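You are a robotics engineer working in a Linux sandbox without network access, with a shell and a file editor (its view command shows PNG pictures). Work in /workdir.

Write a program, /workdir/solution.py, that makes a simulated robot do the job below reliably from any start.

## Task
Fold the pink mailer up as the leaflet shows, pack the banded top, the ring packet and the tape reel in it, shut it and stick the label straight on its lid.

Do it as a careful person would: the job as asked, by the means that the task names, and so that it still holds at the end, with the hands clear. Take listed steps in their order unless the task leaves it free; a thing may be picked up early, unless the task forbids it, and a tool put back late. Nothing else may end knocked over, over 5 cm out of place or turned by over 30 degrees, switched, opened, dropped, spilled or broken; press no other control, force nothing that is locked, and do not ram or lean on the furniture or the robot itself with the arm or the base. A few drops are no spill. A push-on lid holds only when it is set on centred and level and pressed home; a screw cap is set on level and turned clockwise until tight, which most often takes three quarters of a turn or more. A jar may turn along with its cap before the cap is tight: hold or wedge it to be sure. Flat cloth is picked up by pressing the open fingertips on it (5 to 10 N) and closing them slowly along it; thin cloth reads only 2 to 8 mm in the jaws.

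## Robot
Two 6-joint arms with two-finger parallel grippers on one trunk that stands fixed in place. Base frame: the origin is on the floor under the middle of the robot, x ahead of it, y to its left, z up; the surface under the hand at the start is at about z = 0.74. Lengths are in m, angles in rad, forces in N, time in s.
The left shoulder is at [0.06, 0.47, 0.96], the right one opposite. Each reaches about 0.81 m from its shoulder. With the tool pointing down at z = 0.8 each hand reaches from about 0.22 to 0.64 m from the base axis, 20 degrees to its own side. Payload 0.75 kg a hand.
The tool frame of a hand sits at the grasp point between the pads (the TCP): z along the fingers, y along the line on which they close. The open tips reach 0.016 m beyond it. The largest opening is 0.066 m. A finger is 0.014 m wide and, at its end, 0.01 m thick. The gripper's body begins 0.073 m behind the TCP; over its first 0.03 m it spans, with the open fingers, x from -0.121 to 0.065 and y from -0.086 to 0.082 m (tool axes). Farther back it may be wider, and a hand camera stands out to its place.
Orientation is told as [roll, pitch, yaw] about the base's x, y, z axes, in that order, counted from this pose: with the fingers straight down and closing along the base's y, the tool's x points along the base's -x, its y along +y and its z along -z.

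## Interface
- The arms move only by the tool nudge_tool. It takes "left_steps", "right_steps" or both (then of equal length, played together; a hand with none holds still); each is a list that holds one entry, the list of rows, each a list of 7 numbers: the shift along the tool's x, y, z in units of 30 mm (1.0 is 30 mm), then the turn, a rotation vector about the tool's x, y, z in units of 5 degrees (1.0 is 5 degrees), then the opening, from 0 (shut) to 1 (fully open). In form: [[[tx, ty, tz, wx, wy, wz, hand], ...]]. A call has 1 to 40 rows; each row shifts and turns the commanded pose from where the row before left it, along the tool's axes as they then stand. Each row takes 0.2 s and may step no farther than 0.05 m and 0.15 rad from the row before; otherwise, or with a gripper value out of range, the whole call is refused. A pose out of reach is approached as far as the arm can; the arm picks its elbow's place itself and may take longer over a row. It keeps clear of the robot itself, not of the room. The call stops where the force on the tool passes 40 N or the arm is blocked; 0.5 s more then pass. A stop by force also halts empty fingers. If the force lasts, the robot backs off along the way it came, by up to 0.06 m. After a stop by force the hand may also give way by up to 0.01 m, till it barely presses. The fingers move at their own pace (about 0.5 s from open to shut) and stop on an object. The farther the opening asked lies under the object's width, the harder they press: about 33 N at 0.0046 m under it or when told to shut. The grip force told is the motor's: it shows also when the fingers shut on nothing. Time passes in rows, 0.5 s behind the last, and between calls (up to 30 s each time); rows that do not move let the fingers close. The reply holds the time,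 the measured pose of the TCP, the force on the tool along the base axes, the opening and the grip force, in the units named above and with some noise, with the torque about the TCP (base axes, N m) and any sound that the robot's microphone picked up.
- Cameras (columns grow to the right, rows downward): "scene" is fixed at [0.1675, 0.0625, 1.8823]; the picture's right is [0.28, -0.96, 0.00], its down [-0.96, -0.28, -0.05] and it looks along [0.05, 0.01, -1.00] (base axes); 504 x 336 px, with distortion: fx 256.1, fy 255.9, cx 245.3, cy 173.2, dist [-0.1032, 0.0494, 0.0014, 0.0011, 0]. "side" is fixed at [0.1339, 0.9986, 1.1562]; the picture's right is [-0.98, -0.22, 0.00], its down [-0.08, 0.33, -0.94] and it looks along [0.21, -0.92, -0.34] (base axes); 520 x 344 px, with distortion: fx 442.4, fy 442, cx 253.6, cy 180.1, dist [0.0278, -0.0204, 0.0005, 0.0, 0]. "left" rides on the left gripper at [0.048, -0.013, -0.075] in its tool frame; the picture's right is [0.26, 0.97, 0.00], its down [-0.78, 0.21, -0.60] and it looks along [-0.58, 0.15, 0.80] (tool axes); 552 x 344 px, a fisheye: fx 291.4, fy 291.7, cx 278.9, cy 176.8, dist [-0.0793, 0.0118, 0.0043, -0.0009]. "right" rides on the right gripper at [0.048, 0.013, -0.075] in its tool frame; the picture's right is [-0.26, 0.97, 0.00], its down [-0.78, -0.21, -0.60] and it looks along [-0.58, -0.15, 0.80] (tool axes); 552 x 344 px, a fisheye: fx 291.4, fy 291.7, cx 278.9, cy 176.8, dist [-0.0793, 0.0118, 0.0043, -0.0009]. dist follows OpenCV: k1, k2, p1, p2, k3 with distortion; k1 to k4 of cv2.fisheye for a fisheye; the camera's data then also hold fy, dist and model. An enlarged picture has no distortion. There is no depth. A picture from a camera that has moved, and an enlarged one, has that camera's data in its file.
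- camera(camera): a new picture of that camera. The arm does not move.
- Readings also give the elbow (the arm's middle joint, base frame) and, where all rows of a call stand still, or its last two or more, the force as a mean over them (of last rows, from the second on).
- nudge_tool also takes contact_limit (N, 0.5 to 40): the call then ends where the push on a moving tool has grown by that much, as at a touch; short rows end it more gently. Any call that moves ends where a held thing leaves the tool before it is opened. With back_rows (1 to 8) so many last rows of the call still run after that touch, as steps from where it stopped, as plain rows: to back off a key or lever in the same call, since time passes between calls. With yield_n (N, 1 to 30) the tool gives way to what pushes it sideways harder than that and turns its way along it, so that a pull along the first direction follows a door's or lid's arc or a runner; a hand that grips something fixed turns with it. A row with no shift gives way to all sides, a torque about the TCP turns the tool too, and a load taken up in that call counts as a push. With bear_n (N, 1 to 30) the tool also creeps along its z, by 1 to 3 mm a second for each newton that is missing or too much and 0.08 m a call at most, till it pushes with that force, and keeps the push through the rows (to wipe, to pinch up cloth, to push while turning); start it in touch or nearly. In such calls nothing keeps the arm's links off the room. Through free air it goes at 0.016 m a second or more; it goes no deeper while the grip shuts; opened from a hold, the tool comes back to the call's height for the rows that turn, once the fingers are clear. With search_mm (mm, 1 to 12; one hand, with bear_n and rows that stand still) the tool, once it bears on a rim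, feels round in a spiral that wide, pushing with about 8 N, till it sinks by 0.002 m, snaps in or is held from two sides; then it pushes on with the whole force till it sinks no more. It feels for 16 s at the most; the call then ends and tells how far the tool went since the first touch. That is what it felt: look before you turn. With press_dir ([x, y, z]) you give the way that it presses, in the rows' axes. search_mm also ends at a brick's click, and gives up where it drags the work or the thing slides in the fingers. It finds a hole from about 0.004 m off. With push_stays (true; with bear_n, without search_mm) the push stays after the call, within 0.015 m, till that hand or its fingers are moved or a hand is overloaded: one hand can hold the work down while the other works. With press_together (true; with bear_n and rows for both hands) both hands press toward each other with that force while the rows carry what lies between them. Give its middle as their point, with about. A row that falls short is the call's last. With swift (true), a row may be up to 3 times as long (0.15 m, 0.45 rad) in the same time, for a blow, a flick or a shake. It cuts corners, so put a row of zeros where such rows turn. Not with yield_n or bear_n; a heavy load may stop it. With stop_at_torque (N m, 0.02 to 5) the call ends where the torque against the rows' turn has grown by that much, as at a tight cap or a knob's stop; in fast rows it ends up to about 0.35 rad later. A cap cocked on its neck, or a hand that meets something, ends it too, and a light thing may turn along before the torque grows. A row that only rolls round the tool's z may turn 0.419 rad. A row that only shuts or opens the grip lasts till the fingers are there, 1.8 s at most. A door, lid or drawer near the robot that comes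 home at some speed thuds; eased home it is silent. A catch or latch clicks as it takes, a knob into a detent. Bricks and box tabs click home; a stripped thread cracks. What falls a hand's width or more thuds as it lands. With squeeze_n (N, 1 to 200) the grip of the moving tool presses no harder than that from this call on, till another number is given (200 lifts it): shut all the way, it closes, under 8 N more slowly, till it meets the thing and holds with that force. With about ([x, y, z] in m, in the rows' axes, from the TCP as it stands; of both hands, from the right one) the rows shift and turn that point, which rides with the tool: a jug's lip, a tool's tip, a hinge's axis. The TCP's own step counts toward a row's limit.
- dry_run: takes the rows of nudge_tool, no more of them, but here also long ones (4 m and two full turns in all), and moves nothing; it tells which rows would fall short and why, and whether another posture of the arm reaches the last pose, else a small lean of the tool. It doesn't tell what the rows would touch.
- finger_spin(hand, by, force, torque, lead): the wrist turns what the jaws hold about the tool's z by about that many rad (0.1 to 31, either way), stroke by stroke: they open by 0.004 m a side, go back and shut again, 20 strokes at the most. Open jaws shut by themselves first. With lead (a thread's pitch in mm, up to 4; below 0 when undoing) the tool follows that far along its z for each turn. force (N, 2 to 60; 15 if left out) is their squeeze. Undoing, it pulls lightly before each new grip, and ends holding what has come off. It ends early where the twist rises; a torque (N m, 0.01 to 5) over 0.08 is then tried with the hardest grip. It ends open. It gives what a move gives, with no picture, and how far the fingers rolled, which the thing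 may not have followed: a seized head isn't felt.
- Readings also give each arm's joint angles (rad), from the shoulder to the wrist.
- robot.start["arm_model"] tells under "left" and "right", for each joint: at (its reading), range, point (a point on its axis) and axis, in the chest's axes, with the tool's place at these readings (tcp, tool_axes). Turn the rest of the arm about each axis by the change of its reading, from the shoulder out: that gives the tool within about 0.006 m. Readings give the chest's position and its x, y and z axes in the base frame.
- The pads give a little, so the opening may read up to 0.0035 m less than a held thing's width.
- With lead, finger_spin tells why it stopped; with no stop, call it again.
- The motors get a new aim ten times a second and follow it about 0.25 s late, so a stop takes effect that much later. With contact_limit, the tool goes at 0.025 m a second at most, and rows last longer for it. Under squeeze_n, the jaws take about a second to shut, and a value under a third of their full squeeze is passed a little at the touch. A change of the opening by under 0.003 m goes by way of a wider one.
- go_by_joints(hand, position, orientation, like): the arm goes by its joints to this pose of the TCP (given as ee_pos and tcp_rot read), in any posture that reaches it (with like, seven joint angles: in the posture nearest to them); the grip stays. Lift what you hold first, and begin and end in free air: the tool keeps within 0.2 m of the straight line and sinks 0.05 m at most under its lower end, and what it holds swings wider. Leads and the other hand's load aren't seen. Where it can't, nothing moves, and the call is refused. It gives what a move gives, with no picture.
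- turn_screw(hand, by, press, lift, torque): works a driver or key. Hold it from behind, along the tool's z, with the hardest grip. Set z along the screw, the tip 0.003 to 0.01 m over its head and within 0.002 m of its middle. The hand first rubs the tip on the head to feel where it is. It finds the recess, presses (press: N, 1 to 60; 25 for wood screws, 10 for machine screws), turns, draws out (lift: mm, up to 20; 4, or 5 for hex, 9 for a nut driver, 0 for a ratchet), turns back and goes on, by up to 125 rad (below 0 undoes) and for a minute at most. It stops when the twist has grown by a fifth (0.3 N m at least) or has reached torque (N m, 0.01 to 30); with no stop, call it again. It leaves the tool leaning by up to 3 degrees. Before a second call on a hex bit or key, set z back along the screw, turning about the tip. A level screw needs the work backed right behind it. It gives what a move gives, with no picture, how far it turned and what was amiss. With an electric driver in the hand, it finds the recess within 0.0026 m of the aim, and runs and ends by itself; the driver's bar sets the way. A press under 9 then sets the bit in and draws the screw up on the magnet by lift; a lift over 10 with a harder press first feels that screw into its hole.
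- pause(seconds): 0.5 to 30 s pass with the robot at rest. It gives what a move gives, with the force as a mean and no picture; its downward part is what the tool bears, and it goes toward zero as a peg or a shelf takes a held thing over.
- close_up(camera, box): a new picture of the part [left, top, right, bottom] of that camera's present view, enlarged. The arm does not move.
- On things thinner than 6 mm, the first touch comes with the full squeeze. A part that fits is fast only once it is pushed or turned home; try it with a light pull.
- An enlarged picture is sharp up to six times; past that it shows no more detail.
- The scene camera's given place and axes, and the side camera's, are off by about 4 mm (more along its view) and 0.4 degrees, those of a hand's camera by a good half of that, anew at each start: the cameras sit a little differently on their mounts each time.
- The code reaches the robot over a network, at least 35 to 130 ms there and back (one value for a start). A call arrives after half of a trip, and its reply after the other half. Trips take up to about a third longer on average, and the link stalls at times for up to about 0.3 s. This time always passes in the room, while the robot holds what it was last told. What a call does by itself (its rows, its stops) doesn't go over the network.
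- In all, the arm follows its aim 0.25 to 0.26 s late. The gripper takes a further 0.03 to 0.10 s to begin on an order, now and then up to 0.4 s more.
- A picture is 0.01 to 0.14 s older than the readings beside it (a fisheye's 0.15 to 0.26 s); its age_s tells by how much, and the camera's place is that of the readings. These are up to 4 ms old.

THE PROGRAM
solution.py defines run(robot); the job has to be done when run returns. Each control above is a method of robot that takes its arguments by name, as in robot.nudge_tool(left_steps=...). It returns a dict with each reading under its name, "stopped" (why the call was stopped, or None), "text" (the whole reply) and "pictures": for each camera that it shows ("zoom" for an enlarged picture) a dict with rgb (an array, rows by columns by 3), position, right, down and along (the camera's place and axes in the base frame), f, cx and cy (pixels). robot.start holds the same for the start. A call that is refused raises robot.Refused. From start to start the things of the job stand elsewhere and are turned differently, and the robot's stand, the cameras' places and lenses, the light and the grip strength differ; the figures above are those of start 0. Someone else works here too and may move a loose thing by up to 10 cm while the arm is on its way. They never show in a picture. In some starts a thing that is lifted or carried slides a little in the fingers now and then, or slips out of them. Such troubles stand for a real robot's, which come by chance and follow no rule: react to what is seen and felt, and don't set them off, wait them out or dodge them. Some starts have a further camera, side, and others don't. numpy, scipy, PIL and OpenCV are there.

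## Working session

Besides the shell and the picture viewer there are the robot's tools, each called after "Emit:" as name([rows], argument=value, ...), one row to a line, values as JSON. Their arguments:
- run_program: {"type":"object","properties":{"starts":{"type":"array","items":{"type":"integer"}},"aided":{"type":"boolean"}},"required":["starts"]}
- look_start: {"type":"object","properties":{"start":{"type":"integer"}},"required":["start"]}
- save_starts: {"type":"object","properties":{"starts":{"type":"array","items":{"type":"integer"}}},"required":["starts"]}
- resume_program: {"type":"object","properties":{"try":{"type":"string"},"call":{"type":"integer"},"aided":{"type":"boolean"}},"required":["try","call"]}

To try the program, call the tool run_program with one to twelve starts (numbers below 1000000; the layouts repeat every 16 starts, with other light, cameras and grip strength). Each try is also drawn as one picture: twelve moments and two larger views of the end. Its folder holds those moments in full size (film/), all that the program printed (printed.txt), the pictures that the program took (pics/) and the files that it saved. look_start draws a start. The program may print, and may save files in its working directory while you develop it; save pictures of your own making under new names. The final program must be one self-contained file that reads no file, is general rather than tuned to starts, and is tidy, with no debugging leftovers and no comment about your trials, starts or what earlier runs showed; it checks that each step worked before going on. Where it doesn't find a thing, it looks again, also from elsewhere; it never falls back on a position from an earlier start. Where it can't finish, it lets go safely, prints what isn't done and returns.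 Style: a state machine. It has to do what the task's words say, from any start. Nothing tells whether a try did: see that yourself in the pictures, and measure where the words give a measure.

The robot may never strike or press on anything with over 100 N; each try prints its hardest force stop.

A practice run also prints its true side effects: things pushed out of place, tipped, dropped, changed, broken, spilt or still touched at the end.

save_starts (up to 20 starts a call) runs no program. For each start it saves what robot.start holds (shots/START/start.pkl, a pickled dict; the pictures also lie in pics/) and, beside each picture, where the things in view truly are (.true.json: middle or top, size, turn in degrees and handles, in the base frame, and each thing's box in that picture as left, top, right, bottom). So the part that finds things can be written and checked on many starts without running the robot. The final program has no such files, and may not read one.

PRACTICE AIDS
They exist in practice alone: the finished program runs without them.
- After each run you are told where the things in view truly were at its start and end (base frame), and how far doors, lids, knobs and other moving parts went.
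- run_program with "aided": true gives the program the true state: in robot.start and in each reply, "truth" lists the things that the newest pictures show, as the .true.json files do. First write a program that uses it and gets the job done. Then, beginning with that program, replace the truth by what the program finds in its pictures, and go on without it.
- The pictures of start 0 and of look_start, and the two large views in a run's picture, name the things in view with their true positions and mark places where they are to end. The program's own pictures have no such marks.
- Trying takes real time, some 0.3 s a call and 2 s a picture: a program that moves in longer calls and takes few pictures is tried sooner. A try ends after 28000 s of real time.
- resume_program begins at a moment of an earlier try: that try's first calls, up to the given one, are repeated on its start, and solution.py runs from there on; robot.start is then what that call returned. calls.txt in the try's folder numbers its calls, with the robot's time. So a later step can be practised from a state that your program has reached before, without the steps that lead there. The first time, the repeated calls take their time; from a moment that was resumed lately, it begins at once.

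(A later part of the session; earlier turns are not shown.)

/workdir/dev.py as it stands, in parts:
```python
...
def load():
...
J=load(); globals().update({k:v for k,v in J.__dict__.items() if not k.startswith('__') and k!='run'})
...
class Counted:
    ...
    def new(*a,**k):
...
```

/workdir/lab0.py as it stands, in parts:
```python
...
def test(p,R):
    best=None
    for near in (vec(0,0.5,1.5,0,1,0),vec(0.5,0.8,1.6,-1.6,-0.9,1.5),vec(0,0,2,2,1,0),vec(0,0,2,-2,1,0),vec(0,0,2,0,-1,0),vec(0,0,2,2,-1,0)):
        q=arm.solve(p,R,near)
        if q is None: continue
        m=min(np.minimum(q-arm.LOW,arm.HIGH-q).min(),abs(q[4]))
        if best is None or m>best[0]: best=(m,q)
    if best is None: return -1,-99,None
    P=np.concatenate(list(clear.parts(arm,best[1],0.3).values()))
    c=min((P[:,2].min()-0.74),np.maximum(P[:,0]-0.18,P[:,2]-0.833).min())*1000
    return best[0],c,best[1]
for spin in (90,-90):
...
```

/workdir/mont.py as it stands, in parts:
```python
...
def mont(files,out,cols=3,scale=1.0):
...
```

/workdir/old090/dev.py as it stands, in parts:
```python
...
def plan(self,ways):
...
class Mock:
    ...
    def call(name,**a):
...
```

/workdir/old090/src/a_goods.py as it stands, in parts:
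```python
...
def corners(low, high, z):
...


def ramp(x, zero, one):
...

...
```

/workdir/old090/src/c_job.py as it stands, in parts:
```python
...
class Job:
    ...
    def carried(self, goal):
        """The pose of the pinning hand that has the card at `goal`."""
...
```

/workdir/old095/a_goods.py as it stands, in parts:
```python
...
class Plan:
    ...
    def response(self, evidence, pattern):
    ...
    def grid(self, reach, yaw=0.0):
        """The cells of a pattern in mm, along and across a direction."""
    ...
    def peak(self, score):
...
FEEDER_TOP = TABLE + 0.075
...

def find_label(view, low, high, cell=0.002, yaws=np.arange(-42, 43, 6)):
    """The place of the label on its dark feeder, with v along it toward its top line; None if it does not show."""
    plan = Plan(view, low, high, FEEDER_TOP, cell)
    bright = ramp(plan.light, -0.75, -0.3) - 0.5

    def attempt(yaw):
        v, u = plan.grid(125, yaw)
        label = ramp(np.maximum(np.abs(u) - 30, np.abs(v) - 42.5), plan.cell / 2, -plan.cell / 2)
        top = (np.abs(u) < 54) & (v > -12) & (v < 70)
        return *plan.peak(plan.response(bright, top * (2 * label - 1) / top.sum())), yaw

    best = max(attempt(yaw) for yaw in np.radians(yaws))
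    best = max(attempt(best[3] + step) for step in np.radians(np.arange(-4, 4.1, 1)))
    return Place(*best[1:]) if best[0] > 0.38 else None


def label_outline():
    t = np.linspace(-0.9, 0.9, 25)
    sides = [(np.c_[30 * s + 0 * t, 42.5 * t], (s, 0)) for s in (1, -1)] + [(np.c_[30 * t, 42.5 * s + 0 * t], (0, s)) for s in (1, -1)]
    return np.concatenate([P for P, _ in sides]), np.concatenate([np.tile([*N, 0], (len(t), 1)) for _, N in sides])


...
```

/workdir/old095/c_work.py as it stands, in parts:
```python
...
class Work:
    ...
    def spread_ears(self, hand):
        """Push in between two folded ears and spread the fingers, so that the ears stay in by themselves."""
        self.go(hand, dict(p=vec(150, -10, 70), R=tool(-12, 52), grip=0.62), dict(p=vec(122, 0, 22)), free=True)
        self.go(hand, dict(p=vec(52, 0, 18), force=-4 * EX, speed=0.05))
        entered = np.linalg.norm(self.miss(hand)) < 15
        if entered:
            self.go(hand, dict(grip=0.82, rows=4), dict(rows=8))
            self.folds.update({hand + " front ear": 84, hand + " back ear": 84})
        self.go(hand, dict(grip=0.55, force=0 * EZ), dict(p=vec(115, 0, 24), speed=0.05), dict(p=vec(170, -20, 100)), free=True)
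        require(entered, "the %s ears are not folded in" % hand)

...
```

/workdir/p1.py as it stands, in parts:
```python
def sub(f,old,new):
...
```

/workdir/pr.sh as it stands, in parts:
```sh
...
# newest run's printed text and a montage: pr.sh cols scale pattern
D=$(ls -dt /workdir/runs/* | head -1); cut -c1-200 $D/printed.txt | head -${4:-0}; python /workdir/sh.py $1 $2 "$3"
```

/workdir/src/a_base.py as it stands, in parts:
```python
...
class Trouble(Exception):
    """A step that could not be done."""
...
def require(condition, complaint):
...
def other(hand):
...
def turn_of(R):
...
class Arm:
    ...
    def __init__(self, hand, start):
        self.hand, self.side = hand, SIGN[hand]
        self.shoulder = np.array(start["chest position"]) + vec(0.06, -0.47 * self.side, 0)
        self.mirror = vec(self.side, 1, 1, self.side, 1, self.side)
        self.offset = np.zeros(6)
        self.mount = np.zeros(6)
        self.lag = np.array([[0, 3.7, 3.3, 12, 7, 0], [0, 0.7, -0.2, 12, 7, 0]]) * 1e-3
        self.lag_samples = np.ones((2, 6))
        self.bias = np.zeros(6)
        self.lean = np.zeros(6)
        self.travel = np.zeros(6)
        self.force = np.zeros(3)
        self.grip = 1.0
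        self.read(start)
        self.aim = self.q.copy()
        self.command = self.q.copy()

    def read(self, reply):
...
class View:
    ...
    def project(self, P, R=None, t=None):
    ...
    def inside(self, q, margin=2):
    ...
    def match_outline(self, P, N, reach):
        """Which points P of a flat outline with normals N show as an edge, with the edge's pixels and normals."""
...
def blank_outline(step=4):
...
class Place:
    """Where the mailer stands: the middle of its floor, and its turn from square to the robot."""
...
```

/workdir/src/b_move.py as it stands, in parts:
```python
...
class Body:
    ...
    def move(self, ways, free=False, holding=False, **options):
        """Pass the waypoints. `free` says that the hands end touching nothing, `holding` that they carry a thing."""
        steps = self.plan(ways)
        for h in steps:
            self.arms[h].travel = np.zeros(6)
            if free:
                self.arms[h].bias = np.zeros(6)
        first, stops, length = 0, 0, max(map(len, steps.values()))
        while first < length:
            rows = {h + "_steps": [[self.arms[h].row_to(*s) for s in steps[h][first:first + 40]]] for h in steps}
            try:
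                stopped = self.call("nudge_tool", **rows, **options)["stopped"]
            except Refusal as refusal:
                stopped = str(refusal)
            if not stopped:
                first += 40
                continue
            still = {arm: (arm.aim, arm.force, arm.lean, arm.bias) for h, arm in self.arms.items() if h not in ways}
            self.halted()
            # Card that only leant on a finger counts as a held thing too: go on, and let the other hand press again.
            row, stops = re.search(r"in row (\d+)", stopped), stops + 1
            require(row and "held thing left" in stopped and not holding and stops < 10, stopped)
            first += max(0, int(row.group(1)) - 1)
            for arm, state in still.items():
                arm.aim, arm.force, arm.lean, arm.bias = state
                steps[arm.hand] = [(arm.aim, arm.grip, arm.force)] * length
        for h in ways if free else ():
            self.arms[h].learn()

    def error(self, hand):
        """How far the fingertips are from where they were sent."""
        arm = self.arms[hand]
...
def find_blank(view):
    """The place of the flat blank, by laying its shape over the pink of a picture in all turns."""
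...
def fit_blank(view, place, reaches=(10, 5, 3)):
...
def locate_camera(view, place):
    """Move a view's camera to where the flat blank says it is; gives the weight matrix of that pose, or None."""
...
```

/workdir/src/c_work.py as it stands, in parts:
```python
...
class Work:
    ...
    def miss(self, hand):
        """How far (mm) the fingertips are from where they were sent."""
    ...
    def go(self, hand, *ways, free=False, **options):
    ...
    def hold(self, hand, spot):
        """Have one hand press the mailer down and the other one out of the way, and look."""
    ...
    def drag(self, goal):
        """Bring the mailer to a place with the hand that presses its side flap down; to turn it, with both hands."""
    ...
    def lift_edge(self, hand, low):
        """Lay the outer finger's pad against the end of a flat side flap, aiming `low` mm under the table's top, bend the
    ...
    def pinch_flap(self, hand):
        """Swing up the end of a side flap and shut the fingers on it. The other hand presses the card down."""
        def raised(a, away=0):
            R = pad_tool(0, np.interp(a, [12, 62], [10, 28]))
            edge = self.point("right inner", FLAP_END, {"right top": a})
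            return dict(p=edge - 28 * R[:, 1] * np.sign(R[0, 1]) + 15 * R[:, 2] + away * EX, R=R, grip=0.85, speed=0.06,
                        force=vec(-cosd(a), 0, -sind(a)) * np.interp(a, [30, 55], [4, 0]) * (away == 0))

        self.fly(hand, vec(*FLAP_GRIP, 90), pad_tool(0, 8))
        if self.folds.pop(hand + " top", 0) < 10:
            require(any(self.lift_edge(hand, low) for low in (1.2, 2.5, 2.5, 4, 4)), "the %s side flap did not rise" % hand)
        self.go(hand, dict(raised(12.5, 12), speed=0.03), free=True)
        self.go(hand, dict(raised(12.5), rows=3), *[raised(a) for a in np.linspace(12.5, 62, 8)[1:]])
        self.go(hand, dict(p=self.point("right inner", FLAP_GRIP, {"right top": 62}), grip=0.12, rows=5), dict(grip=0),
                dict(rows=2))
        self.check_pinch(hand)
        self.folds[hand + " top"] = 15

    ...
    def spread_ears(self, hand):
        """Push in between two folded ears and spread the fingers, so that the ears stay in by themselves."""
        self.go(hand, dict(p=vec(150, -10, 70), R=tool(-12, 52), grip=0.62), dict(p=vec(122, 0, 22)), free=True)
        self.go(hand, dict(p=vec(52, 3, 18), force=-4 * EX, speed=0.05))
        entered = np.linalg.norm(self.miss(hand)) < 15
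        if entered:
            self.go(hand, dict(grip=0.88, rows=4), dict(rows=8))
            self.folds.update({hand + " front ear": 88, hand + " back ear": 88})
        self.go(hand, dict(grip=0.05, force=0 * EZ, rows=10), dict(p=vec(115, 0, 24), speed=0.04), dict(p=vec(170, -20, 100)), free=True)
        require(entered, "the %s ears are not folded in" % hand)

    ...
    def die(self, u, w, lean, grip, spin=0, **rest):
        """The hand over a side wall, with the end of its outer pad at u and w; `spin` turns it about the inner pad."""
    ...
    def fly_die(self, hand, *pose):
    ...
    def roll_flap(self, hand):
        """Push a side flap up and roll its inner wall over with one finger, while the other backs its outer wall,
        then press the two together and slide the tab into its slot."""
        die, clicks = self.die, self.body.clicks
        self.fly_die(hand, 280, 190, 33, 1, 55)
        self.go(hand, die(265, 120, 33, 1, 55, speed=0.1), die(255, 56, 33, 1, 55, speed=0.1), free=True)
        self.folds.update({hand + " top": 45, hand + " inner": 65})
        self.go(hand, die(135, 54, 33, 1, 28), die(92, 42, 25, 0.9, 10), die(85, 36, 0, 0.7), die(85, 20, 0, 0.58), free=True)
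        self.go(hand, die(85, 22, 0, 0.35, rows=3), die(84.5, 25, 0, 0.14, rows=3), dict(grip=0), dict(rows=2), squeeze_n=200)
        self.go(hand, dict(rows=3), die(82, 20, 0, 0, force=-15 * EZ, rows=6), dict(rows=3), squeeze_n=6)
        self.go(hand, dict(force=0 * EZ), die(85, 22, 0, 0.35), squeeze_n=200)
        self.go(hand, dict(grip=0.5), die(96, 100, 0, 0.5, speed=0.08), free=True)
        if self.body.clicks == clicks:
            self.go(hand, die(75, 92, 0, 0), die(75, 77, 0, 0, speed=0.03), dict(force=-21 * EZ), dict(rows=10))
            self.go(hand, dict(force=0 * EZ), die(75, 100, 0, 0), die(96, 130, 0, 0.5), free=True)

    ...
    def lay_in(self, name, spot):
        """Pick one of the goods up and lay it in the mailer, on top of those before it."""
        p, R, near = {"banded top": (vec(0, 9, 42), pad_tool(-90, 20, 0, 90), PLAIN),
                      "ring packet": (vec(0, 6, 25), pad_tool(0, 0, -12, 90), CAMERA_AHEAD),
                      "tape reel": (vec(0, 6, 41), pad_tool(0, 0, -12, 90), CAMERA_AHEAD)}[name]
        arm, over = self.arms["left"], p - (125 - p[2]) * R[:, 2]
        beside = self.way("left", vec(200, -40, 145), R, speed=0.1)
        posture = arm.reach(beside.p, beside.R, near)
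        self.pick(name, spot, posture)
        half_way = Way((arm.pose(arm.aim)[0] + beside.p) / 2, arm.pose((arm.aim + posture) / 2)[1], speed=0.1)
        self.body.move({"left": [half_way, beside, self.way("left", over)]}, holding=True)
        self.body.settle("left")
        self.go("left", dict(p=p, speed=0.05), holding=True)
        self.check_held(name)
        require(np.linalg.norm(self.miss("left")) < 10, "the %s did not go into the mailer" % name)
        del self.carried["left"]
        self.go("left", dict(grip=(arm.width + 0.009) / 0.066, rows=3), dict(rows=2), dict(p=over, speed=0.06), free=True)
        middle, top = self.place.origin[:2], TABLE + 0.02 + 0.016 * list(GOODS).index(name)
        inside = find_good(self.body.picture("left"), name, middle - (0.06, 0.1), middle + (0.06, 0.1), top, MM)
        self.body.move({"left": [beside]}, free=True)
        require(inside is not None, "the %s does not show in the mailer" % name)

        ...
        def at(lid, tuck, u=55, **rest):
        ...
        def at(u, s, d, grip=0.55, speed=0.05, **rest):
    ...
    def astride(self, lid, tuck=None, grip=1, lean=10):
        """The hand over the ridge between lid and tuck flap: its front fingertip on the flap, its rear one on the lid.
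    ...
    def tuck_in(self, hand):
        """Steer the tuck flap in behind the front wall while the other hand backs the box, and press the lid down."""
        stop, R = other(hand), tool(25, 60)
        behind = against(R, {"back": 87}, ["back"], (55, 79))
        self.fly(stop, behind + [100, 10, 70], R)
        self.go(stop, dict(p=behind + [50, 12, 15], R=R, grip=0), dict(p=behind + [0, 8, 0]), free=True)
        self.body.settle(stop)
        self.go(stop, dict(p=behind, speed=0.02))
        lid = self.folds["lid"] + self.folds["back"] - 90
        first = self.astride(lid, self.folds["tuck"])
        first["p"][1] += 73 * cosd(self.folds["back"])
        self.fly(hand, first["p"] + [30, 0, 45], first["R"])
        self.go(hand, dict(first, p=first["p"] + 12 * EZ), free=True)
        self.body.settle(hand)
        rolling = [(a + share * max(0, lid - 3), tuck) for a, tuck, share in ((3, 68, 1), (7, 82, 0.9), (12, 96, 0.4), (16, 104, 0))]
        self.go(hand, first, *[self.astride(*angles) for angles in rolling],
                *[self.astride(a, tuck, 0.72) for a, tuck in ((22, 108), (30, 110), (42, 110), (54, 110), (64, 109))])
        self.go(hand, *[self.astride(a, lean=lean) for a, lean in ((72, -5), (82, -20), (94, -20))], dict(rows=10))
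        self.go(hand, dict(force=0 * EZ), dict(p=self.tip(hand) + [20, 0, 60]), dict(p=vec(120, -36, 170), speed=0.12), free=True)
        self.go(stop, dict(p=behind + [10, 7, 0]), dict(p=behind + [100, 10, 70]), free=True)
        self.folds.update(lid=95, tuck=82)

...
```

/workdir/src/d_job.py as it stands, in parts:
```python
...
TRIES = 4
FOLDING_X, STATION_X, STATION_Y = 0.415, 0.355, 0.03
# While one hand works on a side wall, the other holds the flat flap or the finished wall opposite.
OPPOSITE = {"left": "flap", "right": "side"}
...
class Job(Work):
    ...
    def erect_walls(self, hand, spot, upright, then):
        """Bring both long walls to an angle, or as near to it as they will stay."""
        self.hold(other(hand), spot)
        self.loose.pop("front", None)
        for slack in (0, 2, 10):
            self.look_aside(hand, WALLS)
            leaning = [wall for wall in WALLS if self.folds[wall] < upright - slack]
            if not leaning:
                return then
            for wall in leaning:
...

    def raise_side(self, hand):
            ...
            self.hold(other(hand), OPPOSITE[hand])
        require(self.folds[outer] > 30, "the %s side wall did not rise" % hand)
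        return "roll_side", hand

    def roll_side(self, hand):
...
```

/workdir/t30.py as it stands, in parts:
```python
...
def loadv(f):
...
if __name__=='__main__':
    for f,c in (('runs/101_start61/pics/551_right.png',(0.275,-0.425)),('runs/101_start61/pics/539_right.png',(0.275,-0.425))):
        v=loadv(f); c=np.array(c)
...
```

View /workdir/v/a.png

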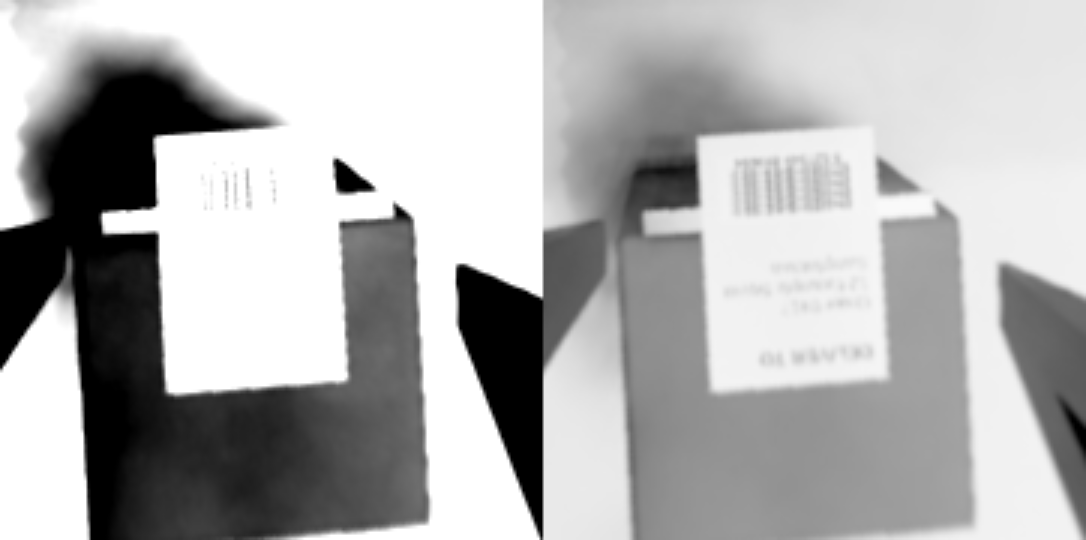

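```bash
cd /workdir && cat p1.py && mkdir -p old101 && cp src/*.py old101/ && python - <<'EOF'
from p1 import *
# ears: the release that leaves them standing in, after a longer hold
sub(C,'''            self.go(hand, dict(grip=0.88, rows=4), dict(rows=8))
''','''            self.go(hand, dict(grip=0.84, rows=4))
            self.body.call("pause", seconds=12)
''')
sub(C,'''        self.go(hand, dict(p=vec(52, 3, 18), force=-4 * EX, speed=0.05))''','''        self.go(hand, dict(p=vec(52, 0, 18), force=-4 * EX, speed=0.05))''')
sub(C,'''dict(grip=0.05, force=0 * EZ, rows=10), dict(p=vec(115, 0, 24), speed=0.04)''','''dict(grip=0.55, force=0 * EZ), dict(p=vec(115, 0, 24), speed=0.05)''')
# flap lift: the pinch itself is the check
sub(C,'''            require(any(self.lift_edge(hand, low) for low in (1.2, 2.5, 2.5, 4, 4)), "the %s side flap did not rise" % hand)
''','''            for low in (1.8, 2.5, 2.5, 4, 4):
                if self.lift_edge(hand, low):
                    break
''')
# roll: a second way in for a flap that was rolled before
sub(C,'''        self.fly_die(hand, 280, 190, 33, 1, 55)
        self.go(hand, die(265, 120, 33, 1, 55, speed=0.1), die(255, 56, 33, 1, 55, speed=0.1), free=True)
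        self.folds.update({hand + " top": 45, hand + " inner": 65})
        self.go(hand, die(135, 54, 33, 1, 28), die(92, 42, 25, 0.9, 10), die(85, 36, 0, 0.7), die(85, 20, 0, 0.58), free=True)
''','''        if self.folds[hand + " top"] < 30:
            self.fly_die(hand, 280, 190, 33, 1, 55)
            self.go(hand, die(265, 120, 33, 1, 55, speed=0.1), die(255, 56, 33, 1, 55, speed=0.1), free=True)
            sweep = die(135, 54, 33, 1, 28), die(92, 42, 25, 0.9, 10)
        else:
            # A flap that was rolled before hangs over the ears, so its outer wall has to come up first.
            self.fly_die(hand, 170, 150, 42, 1)
            self.go(hand, die(162, 50, 42, 1), free=True)
            sweep = die(87, 50, 42, 1), die(86, 42, 25, 0.9)
        self.folds.update({hand + " top": 42, hand + " inner": 64})
        self.go(hand, *sweep, die(85, 36, 0, 0.7), die(85, 20, 0, 0.58), free=True)
''')
# packing: upright walls may stop the hand a little short
sub(C,'''        require(np.linalg.norm(self.miss("left")) < 10, "the %s did not go into the mailer" % name)
        del self.carried["left"]
        self.go("left", dict(grip=(arm.width + 0.009) / 0.066, rows=3), dict(rows=2), dict(p=over, speed=0.06), free=True)
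''','''        short = self.miss("left")[2]
        require(short < 20, "the %s did not go into the mailer" % name)
        del self.carried["left"]
        self.go("left", dict(p=p - max(0, 1.3 * short - 4) * R[:, 2]), dict(grip=(arm.width + 0.009) / 0.066, rows=3), dict(rows=2),
                dict(p=over, speed=0.06), free=True)
''')
# tuck: fold it farther, and feel whether it passes the front wall
sub(C,'''        self.go(hand, first, *[self.astride(*angles) for angles in rolling],
                *[self.astride(a, tuck, 0.72) for a, tuck in ((22, 108), (30, 110), (42, 110), (54, 110), (64, 109))])
        self.go(hand, *[self.astride(a, lean=lean)''','''        self.go(hand, first, *[self.astride(*angles) for angles in rolling], self.astride(22, 109, 0.74))
        for tuck in (117, 123):
            self.go(hand, *[self.astride(a, tuck, 0.74) for a in (32, 40, 48, 56)], dict(rows=2))
            if self.miss(hand)[2] < 5:
                break
        else:
            raise Trouble("the tuck flap does not pass the front wall")
        self.go(hand, self.astride(63, 111, 0.72), *[self.astride(a, lean=lean)''')
# after a stop, bridge the way to the next row
sub(B,'''                steps[arm.hand] = [(arm.aim, arm.grip, arm.force)] * length
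''','''                steps[arm.hand] = [(arm.aim, arm.grip, arm.force)] * length
            for h, path in steps.items():
                q, grip, force = path[first]
                path[first:first] = [(part, grip, force) for part in np.linspace(self.arms[h].aim, q, 4)[1:3]]
            length += 2
''')
# walls
sub(D,'''FOLDING_X, STATION_X, STATION_Y = 0.415, 0.355, 0.03''','''FOLDING_X, ERECTING_X, STATION_X, STATION_Y = 0.415, 0.385, 0.355, 0.03''')
sub(D,'''        self.hold(other(hand), spot)
        self.loose.pop("front", None)
''','''        self.hold(other(hand), spot)
        if spot == "flap":
            self.drag(Place(ERECTING_X, self.line, 0))
        self.loose.pop("front", None)
''')
sub(D,'''        require(self.folds[outer] > 30, "the %s side wall did not rise" % hand)
        return "roll_side", hand
''','''        require(self.folds[outer] > 30, "the %s side wall did not rise" % hand)
        return "erect_walls", hand, OPPOSITE[hand], 83, ("roll_side", hand)
''')
# label: normalised correlation
sub(G,'''    bright = ramp(plan.light, -0.75, -0.3) - 0.5

    def attempt(yaw):
        v, u = plan.grid(125, yaw)
        label = ramp(np.maximum(np.abs(u) - 30, np.abs(v) - 42.5), plan.cell / 2, -plan.cell / 2)
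        top = (np.abs(u) < 54) & (v > -12) & (v < 70)
        return *plan.peak(plan.response(bright, top * (2 * label - 1) / top.sum())), yaw
''','''    light = np.clip(plan.light, -1.2, -0.05)

    def attempt(yaw):
        v, u = plan.grid(95, yaw)
        label = ramp(np.maximum(np.abs(u) - 30, np.abs(v) - 42.5), plan.cell / 2, -plan.cell / 2)
        top = (np.abs(u) < 52) & (v > -10) & (v < 68)
        weight, pattern = top / top.sum(), (label - label[top].mean()) / label[top].std()
        spread = np.sqrt(np.abs(plan.response(light ** 2, weight) - plan.response(light, weight) ** 2) + 0.08 ** 2)
        return *plan.peak(plan.response(light, weight * pattern) / spread), yaw
''')
sub(G,'''    return Place(*best[1:]) if best[0] > 0.38 else None''','''    return Place(*best[1:]) if best[0] > 0.75 else None''')
EOF
cat > t31.py <<'EOF'
from dev import *
import json,sys,re,time
from t30 import loadv
src=open('src/a_goods.py').read(); src=src[src.index('def find_label'):src.index('def label_outline')].replace('return Place(*best[1:]) if best[0] > 0.75 else None','return best')
ns=dict(J.__dict__); exec(src,ns); new=ns['find_label']
src=open('old101/a_goods.py').read(); src=src[src.index('def find_label'):src.index('def label_outline')].replace('return Place(*best[1:]) if best[0] > 0.38 else None','return best')
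ns=dict(J.__dict__); exec(src,ns); old=ns['find_label']
for d in sorted(glob.glob('runs/101*'))+sorted(glob.glob('runs/09[56]*')):
    p=d+'/printed.txt'
    fs=sorted(glob.glob(d+'/pics/*_zoom.png')); done=0
    for f in fs:
        j=json.load(open(f[:-4]+'.json'))
        if j['position'][2]<1.7: continue
        v=loadv(f); lo,hi=(0.19,-0.62),(0.52,-0.15)
        q=v.project(corners(lo,hi,FEEDER_TOP))
        if v.inside(q,-30).all() and np.ptp(q,axis=0).max()>0.75*max(v.light.shape):
            t=time.time(); a=new(v,lo,hi); t=time.time()-t; b=old(v,lo,hi); e=new(v,(0.19,-0.15),(0.52,0.3))
            print(f[5:],'new %.2f old %.2f'%(a[0],b[0]),'diff',np.round((np.array(a[1:])-b[1:])*[1000,1000,57.3],1),np.round(a[1:],3),'elsewhere %.2f'%e[0],'%.2fs'%t); done+=1
            if done: break
for f,c in (('runs/101_start61/pics/551_right.png',(0.275,-0.425)),):
    print(new(loadv(f),np.array(c)-0.09,np.array(c)+0.09,MM,vec(-6,0,6)))
EOF
python t31.py 2>&1 | cut -c1-170
```

```text
def sub(f,old,new):
    s=open(f).read(); assert s.count(old)==1,(f,s.count(old),old); open(f,'w').write(s.replace(old,new))
def cut(f,a,b,new):
    s=open(f).read(); i=s.index(a); j=s.index(b,i); open(f,'w').write(s[:i]+new+s[j:])
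A,G,B,C,D=['/workdir/src/'+x+'.py' for x in ('a_base','a_goods','b_move','c_work','d_job')]
101_start60/pics/057_zoom.png new 0.95 old 0.47 diff [0. 0. 1.] [ 0.276 -0.322  0.   ] elsewhere 0.27 0.30s
101_start61/pics/057_zoom.png new 0.96 old 0.48 diff [0. 0. 1.] [ 0.28  -0.434  0.   ] elsewhere 0.38 0.29s
101_start66/pics/058_zoom.png new 0.96 old 0.48 diff [-2.  0.  0.] [ 0.284 -0.37   0.017] elsewhere 0.44 0.35s
101_start69/pics/057_zoom.png new 0.96 old 0.48 diff [0. 0. 1.] [ 0.318 -0.326  0.   ] elsewhere 0.30 0.32s
101_start70/pics/056_zoom.png new 0.96 old 0.48 diff [ 0.  0. -1.] [ 0.33 -0.38  0.  ] elsewhere 0.14 0.35s
095_start32/pics/058_zoom.png new 0.95 old 0.48 diff [0. 0. 1.] [ 0.284 -0.346  0.   ] elsewhere 0.35 0.31s
095_start36/pics/057_zoom.png new 0.96 old 0.48 diff [ 0.  0. -1.] [ 0.328 -0.444  0.   ] elsewhere 0.35 0.29s
095_start37/pics/056_zoom.png new 0.96 old 0.48 diff [0. 0. 1.] [ 0.316 -0.318  0.   ] elsewhere 0.46 0.37s
095_start40/pics/058_zoom.png new 0.96 old 0.48 diff [-2.  0.  0.] [ 0.332 -0.352  0.052] elsewhere 0.31 0.31s
095_start41/pics/057_zoom.png new 0.97 old 0.48 diff [0. 0. 1.] [ 0.378 -0.328  0.   ] elsewhere 0.31 0.28s
095_start43/pics/057_zoom.png new 0.96 old 0.46 diff [0. 0. 1.] [ 0.334 -0.364  0.   ] elsewhere 0.24 0.28s
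095_start46/pics/057_zoom.png new 0.96 old 0.47 diff [0. 0. 0.] [ 0.33  -0.276  0.017] elsewhere 0.34 0.29s
095_start47/pics/057_zoom.png new 0.95 old 0.48 diff [0. 0. 1.] [ 0.378 -0.26   0.   ] elsewhere 0.28 0.29s
096_start49/pics/058_zoom.png new 0.97 old 0.48 diff [0. 0. 0.] [ 0.326 -0.318 -0.017] elsewhere 0.43 0.45s
096_start50/pics/058_zoom.png new 0.96 old 0.48 diff [-2.  0.  1.] [ 0.27  -0.378  0.   ] elsewhere 0.06 0.32s
096_start52/pics/057_zoom.png new 0.96 old 0.47 diff [-2.  0. -1.] [ 0.348 -0.432  0.   ] elsewhere 0.44 0.29s
096_start53/pics/057_zoom.png new 0.96 old 0.48 diff [0. 0. 0.] [ 0.322 -0.324 -0.017] elsewhere 0.34 0.32s
096_start55/pics/057_zoom.png new 0.97 old 0.48 diff [0. 0. 0.] [ 0.274 -0.368 -0.035] elsewhere 0.37 0.31s
096_start56/pics/058_zoom.png new 0.97 old 0.48 diff [0. 0. 0.] [ 0.33  -0.354  0.017] elsewhere 0.28 0.28s
096_start57/pics/057_zoom.png new 0.97 old 0.48 diff [0. 0. 1.] [ 0.376 -0.32   0.   ] elsewhere 0.34 0.29s
(0.9421777725219727, np.float64(0.27200000000000013), np.float64(-0.43199999999999994), np.float64(0.05235987755982989))
```

```bash
cd /workdir && diff -r old101 src | grep -c '^[<>]'; cat rehearse.py; timeout 250 python rehearse.py 2>&1 | tail -20
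```

```text
65
# offline rehearsal: the arms follow their aims exactly, all checks pass; tells of reach and joint limits
from dev import *
import types
def rehearse(edge,line,feeder,label_x):
    st=pickle.load(open('shots/0/start.pkl','rb'))
    class Refused(Exception): pass
    job=Job(types.SimpleNamespace(start=st,Refused=Refused)); b=job.body; seen=set()
    def call(name,**a):
        b.clicks+=1
        if name=='go_by_joints': b.arms[a['hand']].reading=np.delete(a['like'],2)
        for h,arm in b.arms.items():
            if h+'_steps' in a or a.get('hand')==h:
                if name=='nudge_tool': arm.reading=arm.aim-arm.offset
                arm.load=-arm.force*1.3; arm.width=max(arm.grip*0.066+np.linalg.norm(arm.force)*0.0002,0.002); q=arm.q
                m=np.minimum(q-arm.LOW,arm.HIGH-q); d=np.linalg.norm(arm.chain(q)[2][3]-arm.shoulder)
                if (m.min()<0.1 or d>0.585 or abs(q[4])<0.15) and (caller(),h) not in seen: seen.add((caller(),h)); print('   ',caller(),h,np.round(q,2),'reach %.3f'%d)
        return dict(stopped=None,text='')
    b.call=call; b.picture=lambda *a:None; b.from_above=lambda *a:None
    for a in b.arms.values(): a.learn=lambda:None
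    def look(*a,**k):
        if job.folds.get('back',0)==80: job.folds['back']=85
    job.look=look
    J.measure_mailer=lambda v,p,f,s:(p,{**f,**{k:90 for k in s if 'wing' in k}},1)
    job.least_x,job.line,job.feeder=max(0.3,label_x-0.005),line,feeder; job.place=Place(0.36,0.02,0.3)
    job.search_label=lambda:Place(label_x,feeder-0.059,0); J.find_label=lambda *a:job.search_label(); job.see_label=lambda *a:np.zeros(3)
    job.search_good=lambda n:vec(0.4,0.4,0); job.check_held=lambda n:None; J.find_good=lambda *a:vec(0.4,0.4,0); J.on_board=lambda *a:True
    state=('square_up',)
    while state:
        try: state=job.enter(*state)
        except Trouble as e: print('TROUBLE',state,e,caller_of(e)); return
    print('ok',edge,line,feeder)
for a in ((0.18,-0.05,-0.33,0.275),(0.25,-0.05,-0.33,0.375),(0.25,0.07,-0.215,0.375),(0.18,0.07,-0.215,0.275),(0.2,0.0,-0.378,0.325)): rehearse(*a)
ok 0.18 -0.05 -0.33
ok 0.25 -0.05 -0.33
    enter_fork<tip_blank right [ 0.58  1.16  0.87 -1.88 -0.87  2.78] reach 0.572
ok 0.25 0.07 -0.215
ok 0.18 0.07 -0.215
ok 0.2 0.0 -0.378
```

```bash
cd /workdir && cat > t32.py <<'EOF'
from dev import *
import json,sys
from t30 import loadv
d='runs/101_start68/pics/'
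place=fit_blank(loadv(d+'017_zoom.png'),find_blank(loadv(d+'016_scene.png'))); print(place.x)
ims=[]
for f in sorted(glob.glob(d+'0[2-5]*_right.png'))+sorted(glob.glob(d+'0[2-5]*_left.png')):
    v=loadv(f); R0,t0=v.R.copy(),v.t.copy(); w=locate_camera(v,place)
    P,N=blank_outline(); P,N=place.at(P),N@place.R.T
    seen,edge,normal=v.match_outline(P,N,4); r=((v.project(P[seen])-edge)*normal).sum(1)
    print(f[-13:],w is not None,'seen',seen.sum(),'inl',(abs(r)<0.5).sum(),'<1:',(abs(r)<1).sum(),'turn',np.degrees(turn_of(v.R@R0.T)),'shift',(v.t-t0)*1000,'sat %.2f'%(v.rgb.min(2)>=253).mean())
    if 'right' in f:
        im=v.rgb[:,:,::-1].copy()
        for q in v.project(P): cv2.circle(im,tuple(np.round(q).astype(int).tolist()),1,(255,0,0),-1)
        for q in edge: cv2.circle(im,tuple(np.round(q).astype(int).tolist()),1,(0,160,0),-1)
        ims.append(im)
from mont import mont
mont(ims,'v/a.png',3,1.0)
EOF
python t32.py
```

```text
[ 0.301 -0.062 -0.387]
037_right.png False seen 35 inl 3 <1: 8 turn [-15.425  -5.841 -15.418] shift [ 22.303  63.872 -59.775] sat 0.51
040_right.png False seen 4 inl 2 <1: 3 turn [0. 0. 0.] shift [0. 0. 0.] sat 0.61
043_right.png False seen 43 inl 13 <1: 20 turn [-35.769  17.631 -12.286] shift [ 30.362 192.674  44.424] sat 0.51
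045_right.png False seen 48 inl 17 <1: 27 turn [-2.143 15.017 -8.815] shift [ 32.911  45.048 -13.315] sat 0.34
048_right.png False seen 50 inl 22 <1: 29 turn [-9.296 13.01  -6.509] shift [21.708 46.671 48.552] sat 0.23
050_right.png False seen 40 inl 24 <1: 31 turn [  9.349  -0.925 -32.015] shift [ -76.644  137.629 -106.725] sat 0.34
/020_left.png True seen 188 inl 174 <1: 186 turn [-0.56  -1.272 -0.166] shift [ 2.09   2.983 -1.684] sat 0.06
/023_left.png True seen 176 inl 163 <1: 170 turn [-0.512 -1.032 -0.498] shift [ 1.807  2.072 -1.348] sat 0.07
/025_left.png True seen 219 inl 203 <1: 214 turn [ 0.185 -1.207  0.391] shift [ 3.548  3.605 -2.064] sat 0.00
/028_left.png True seen 130 inl 120 <1: 128 turn [-0.064 -1.419  0.172] shift [2.224 0.252 0.556] sat 0.18
/030_left.png True seen 168 inl 148 <1: 163 turn [-0.515 -0.714 -0.525] shift [ 2.92   1.049 -0.455] sat 0.10
/032_left.png True seen 137 inl 126 <1: 137 turn [-0.195 -0.859 -0.513] shift [5.57  3.111 1.648] sat 0.10
```

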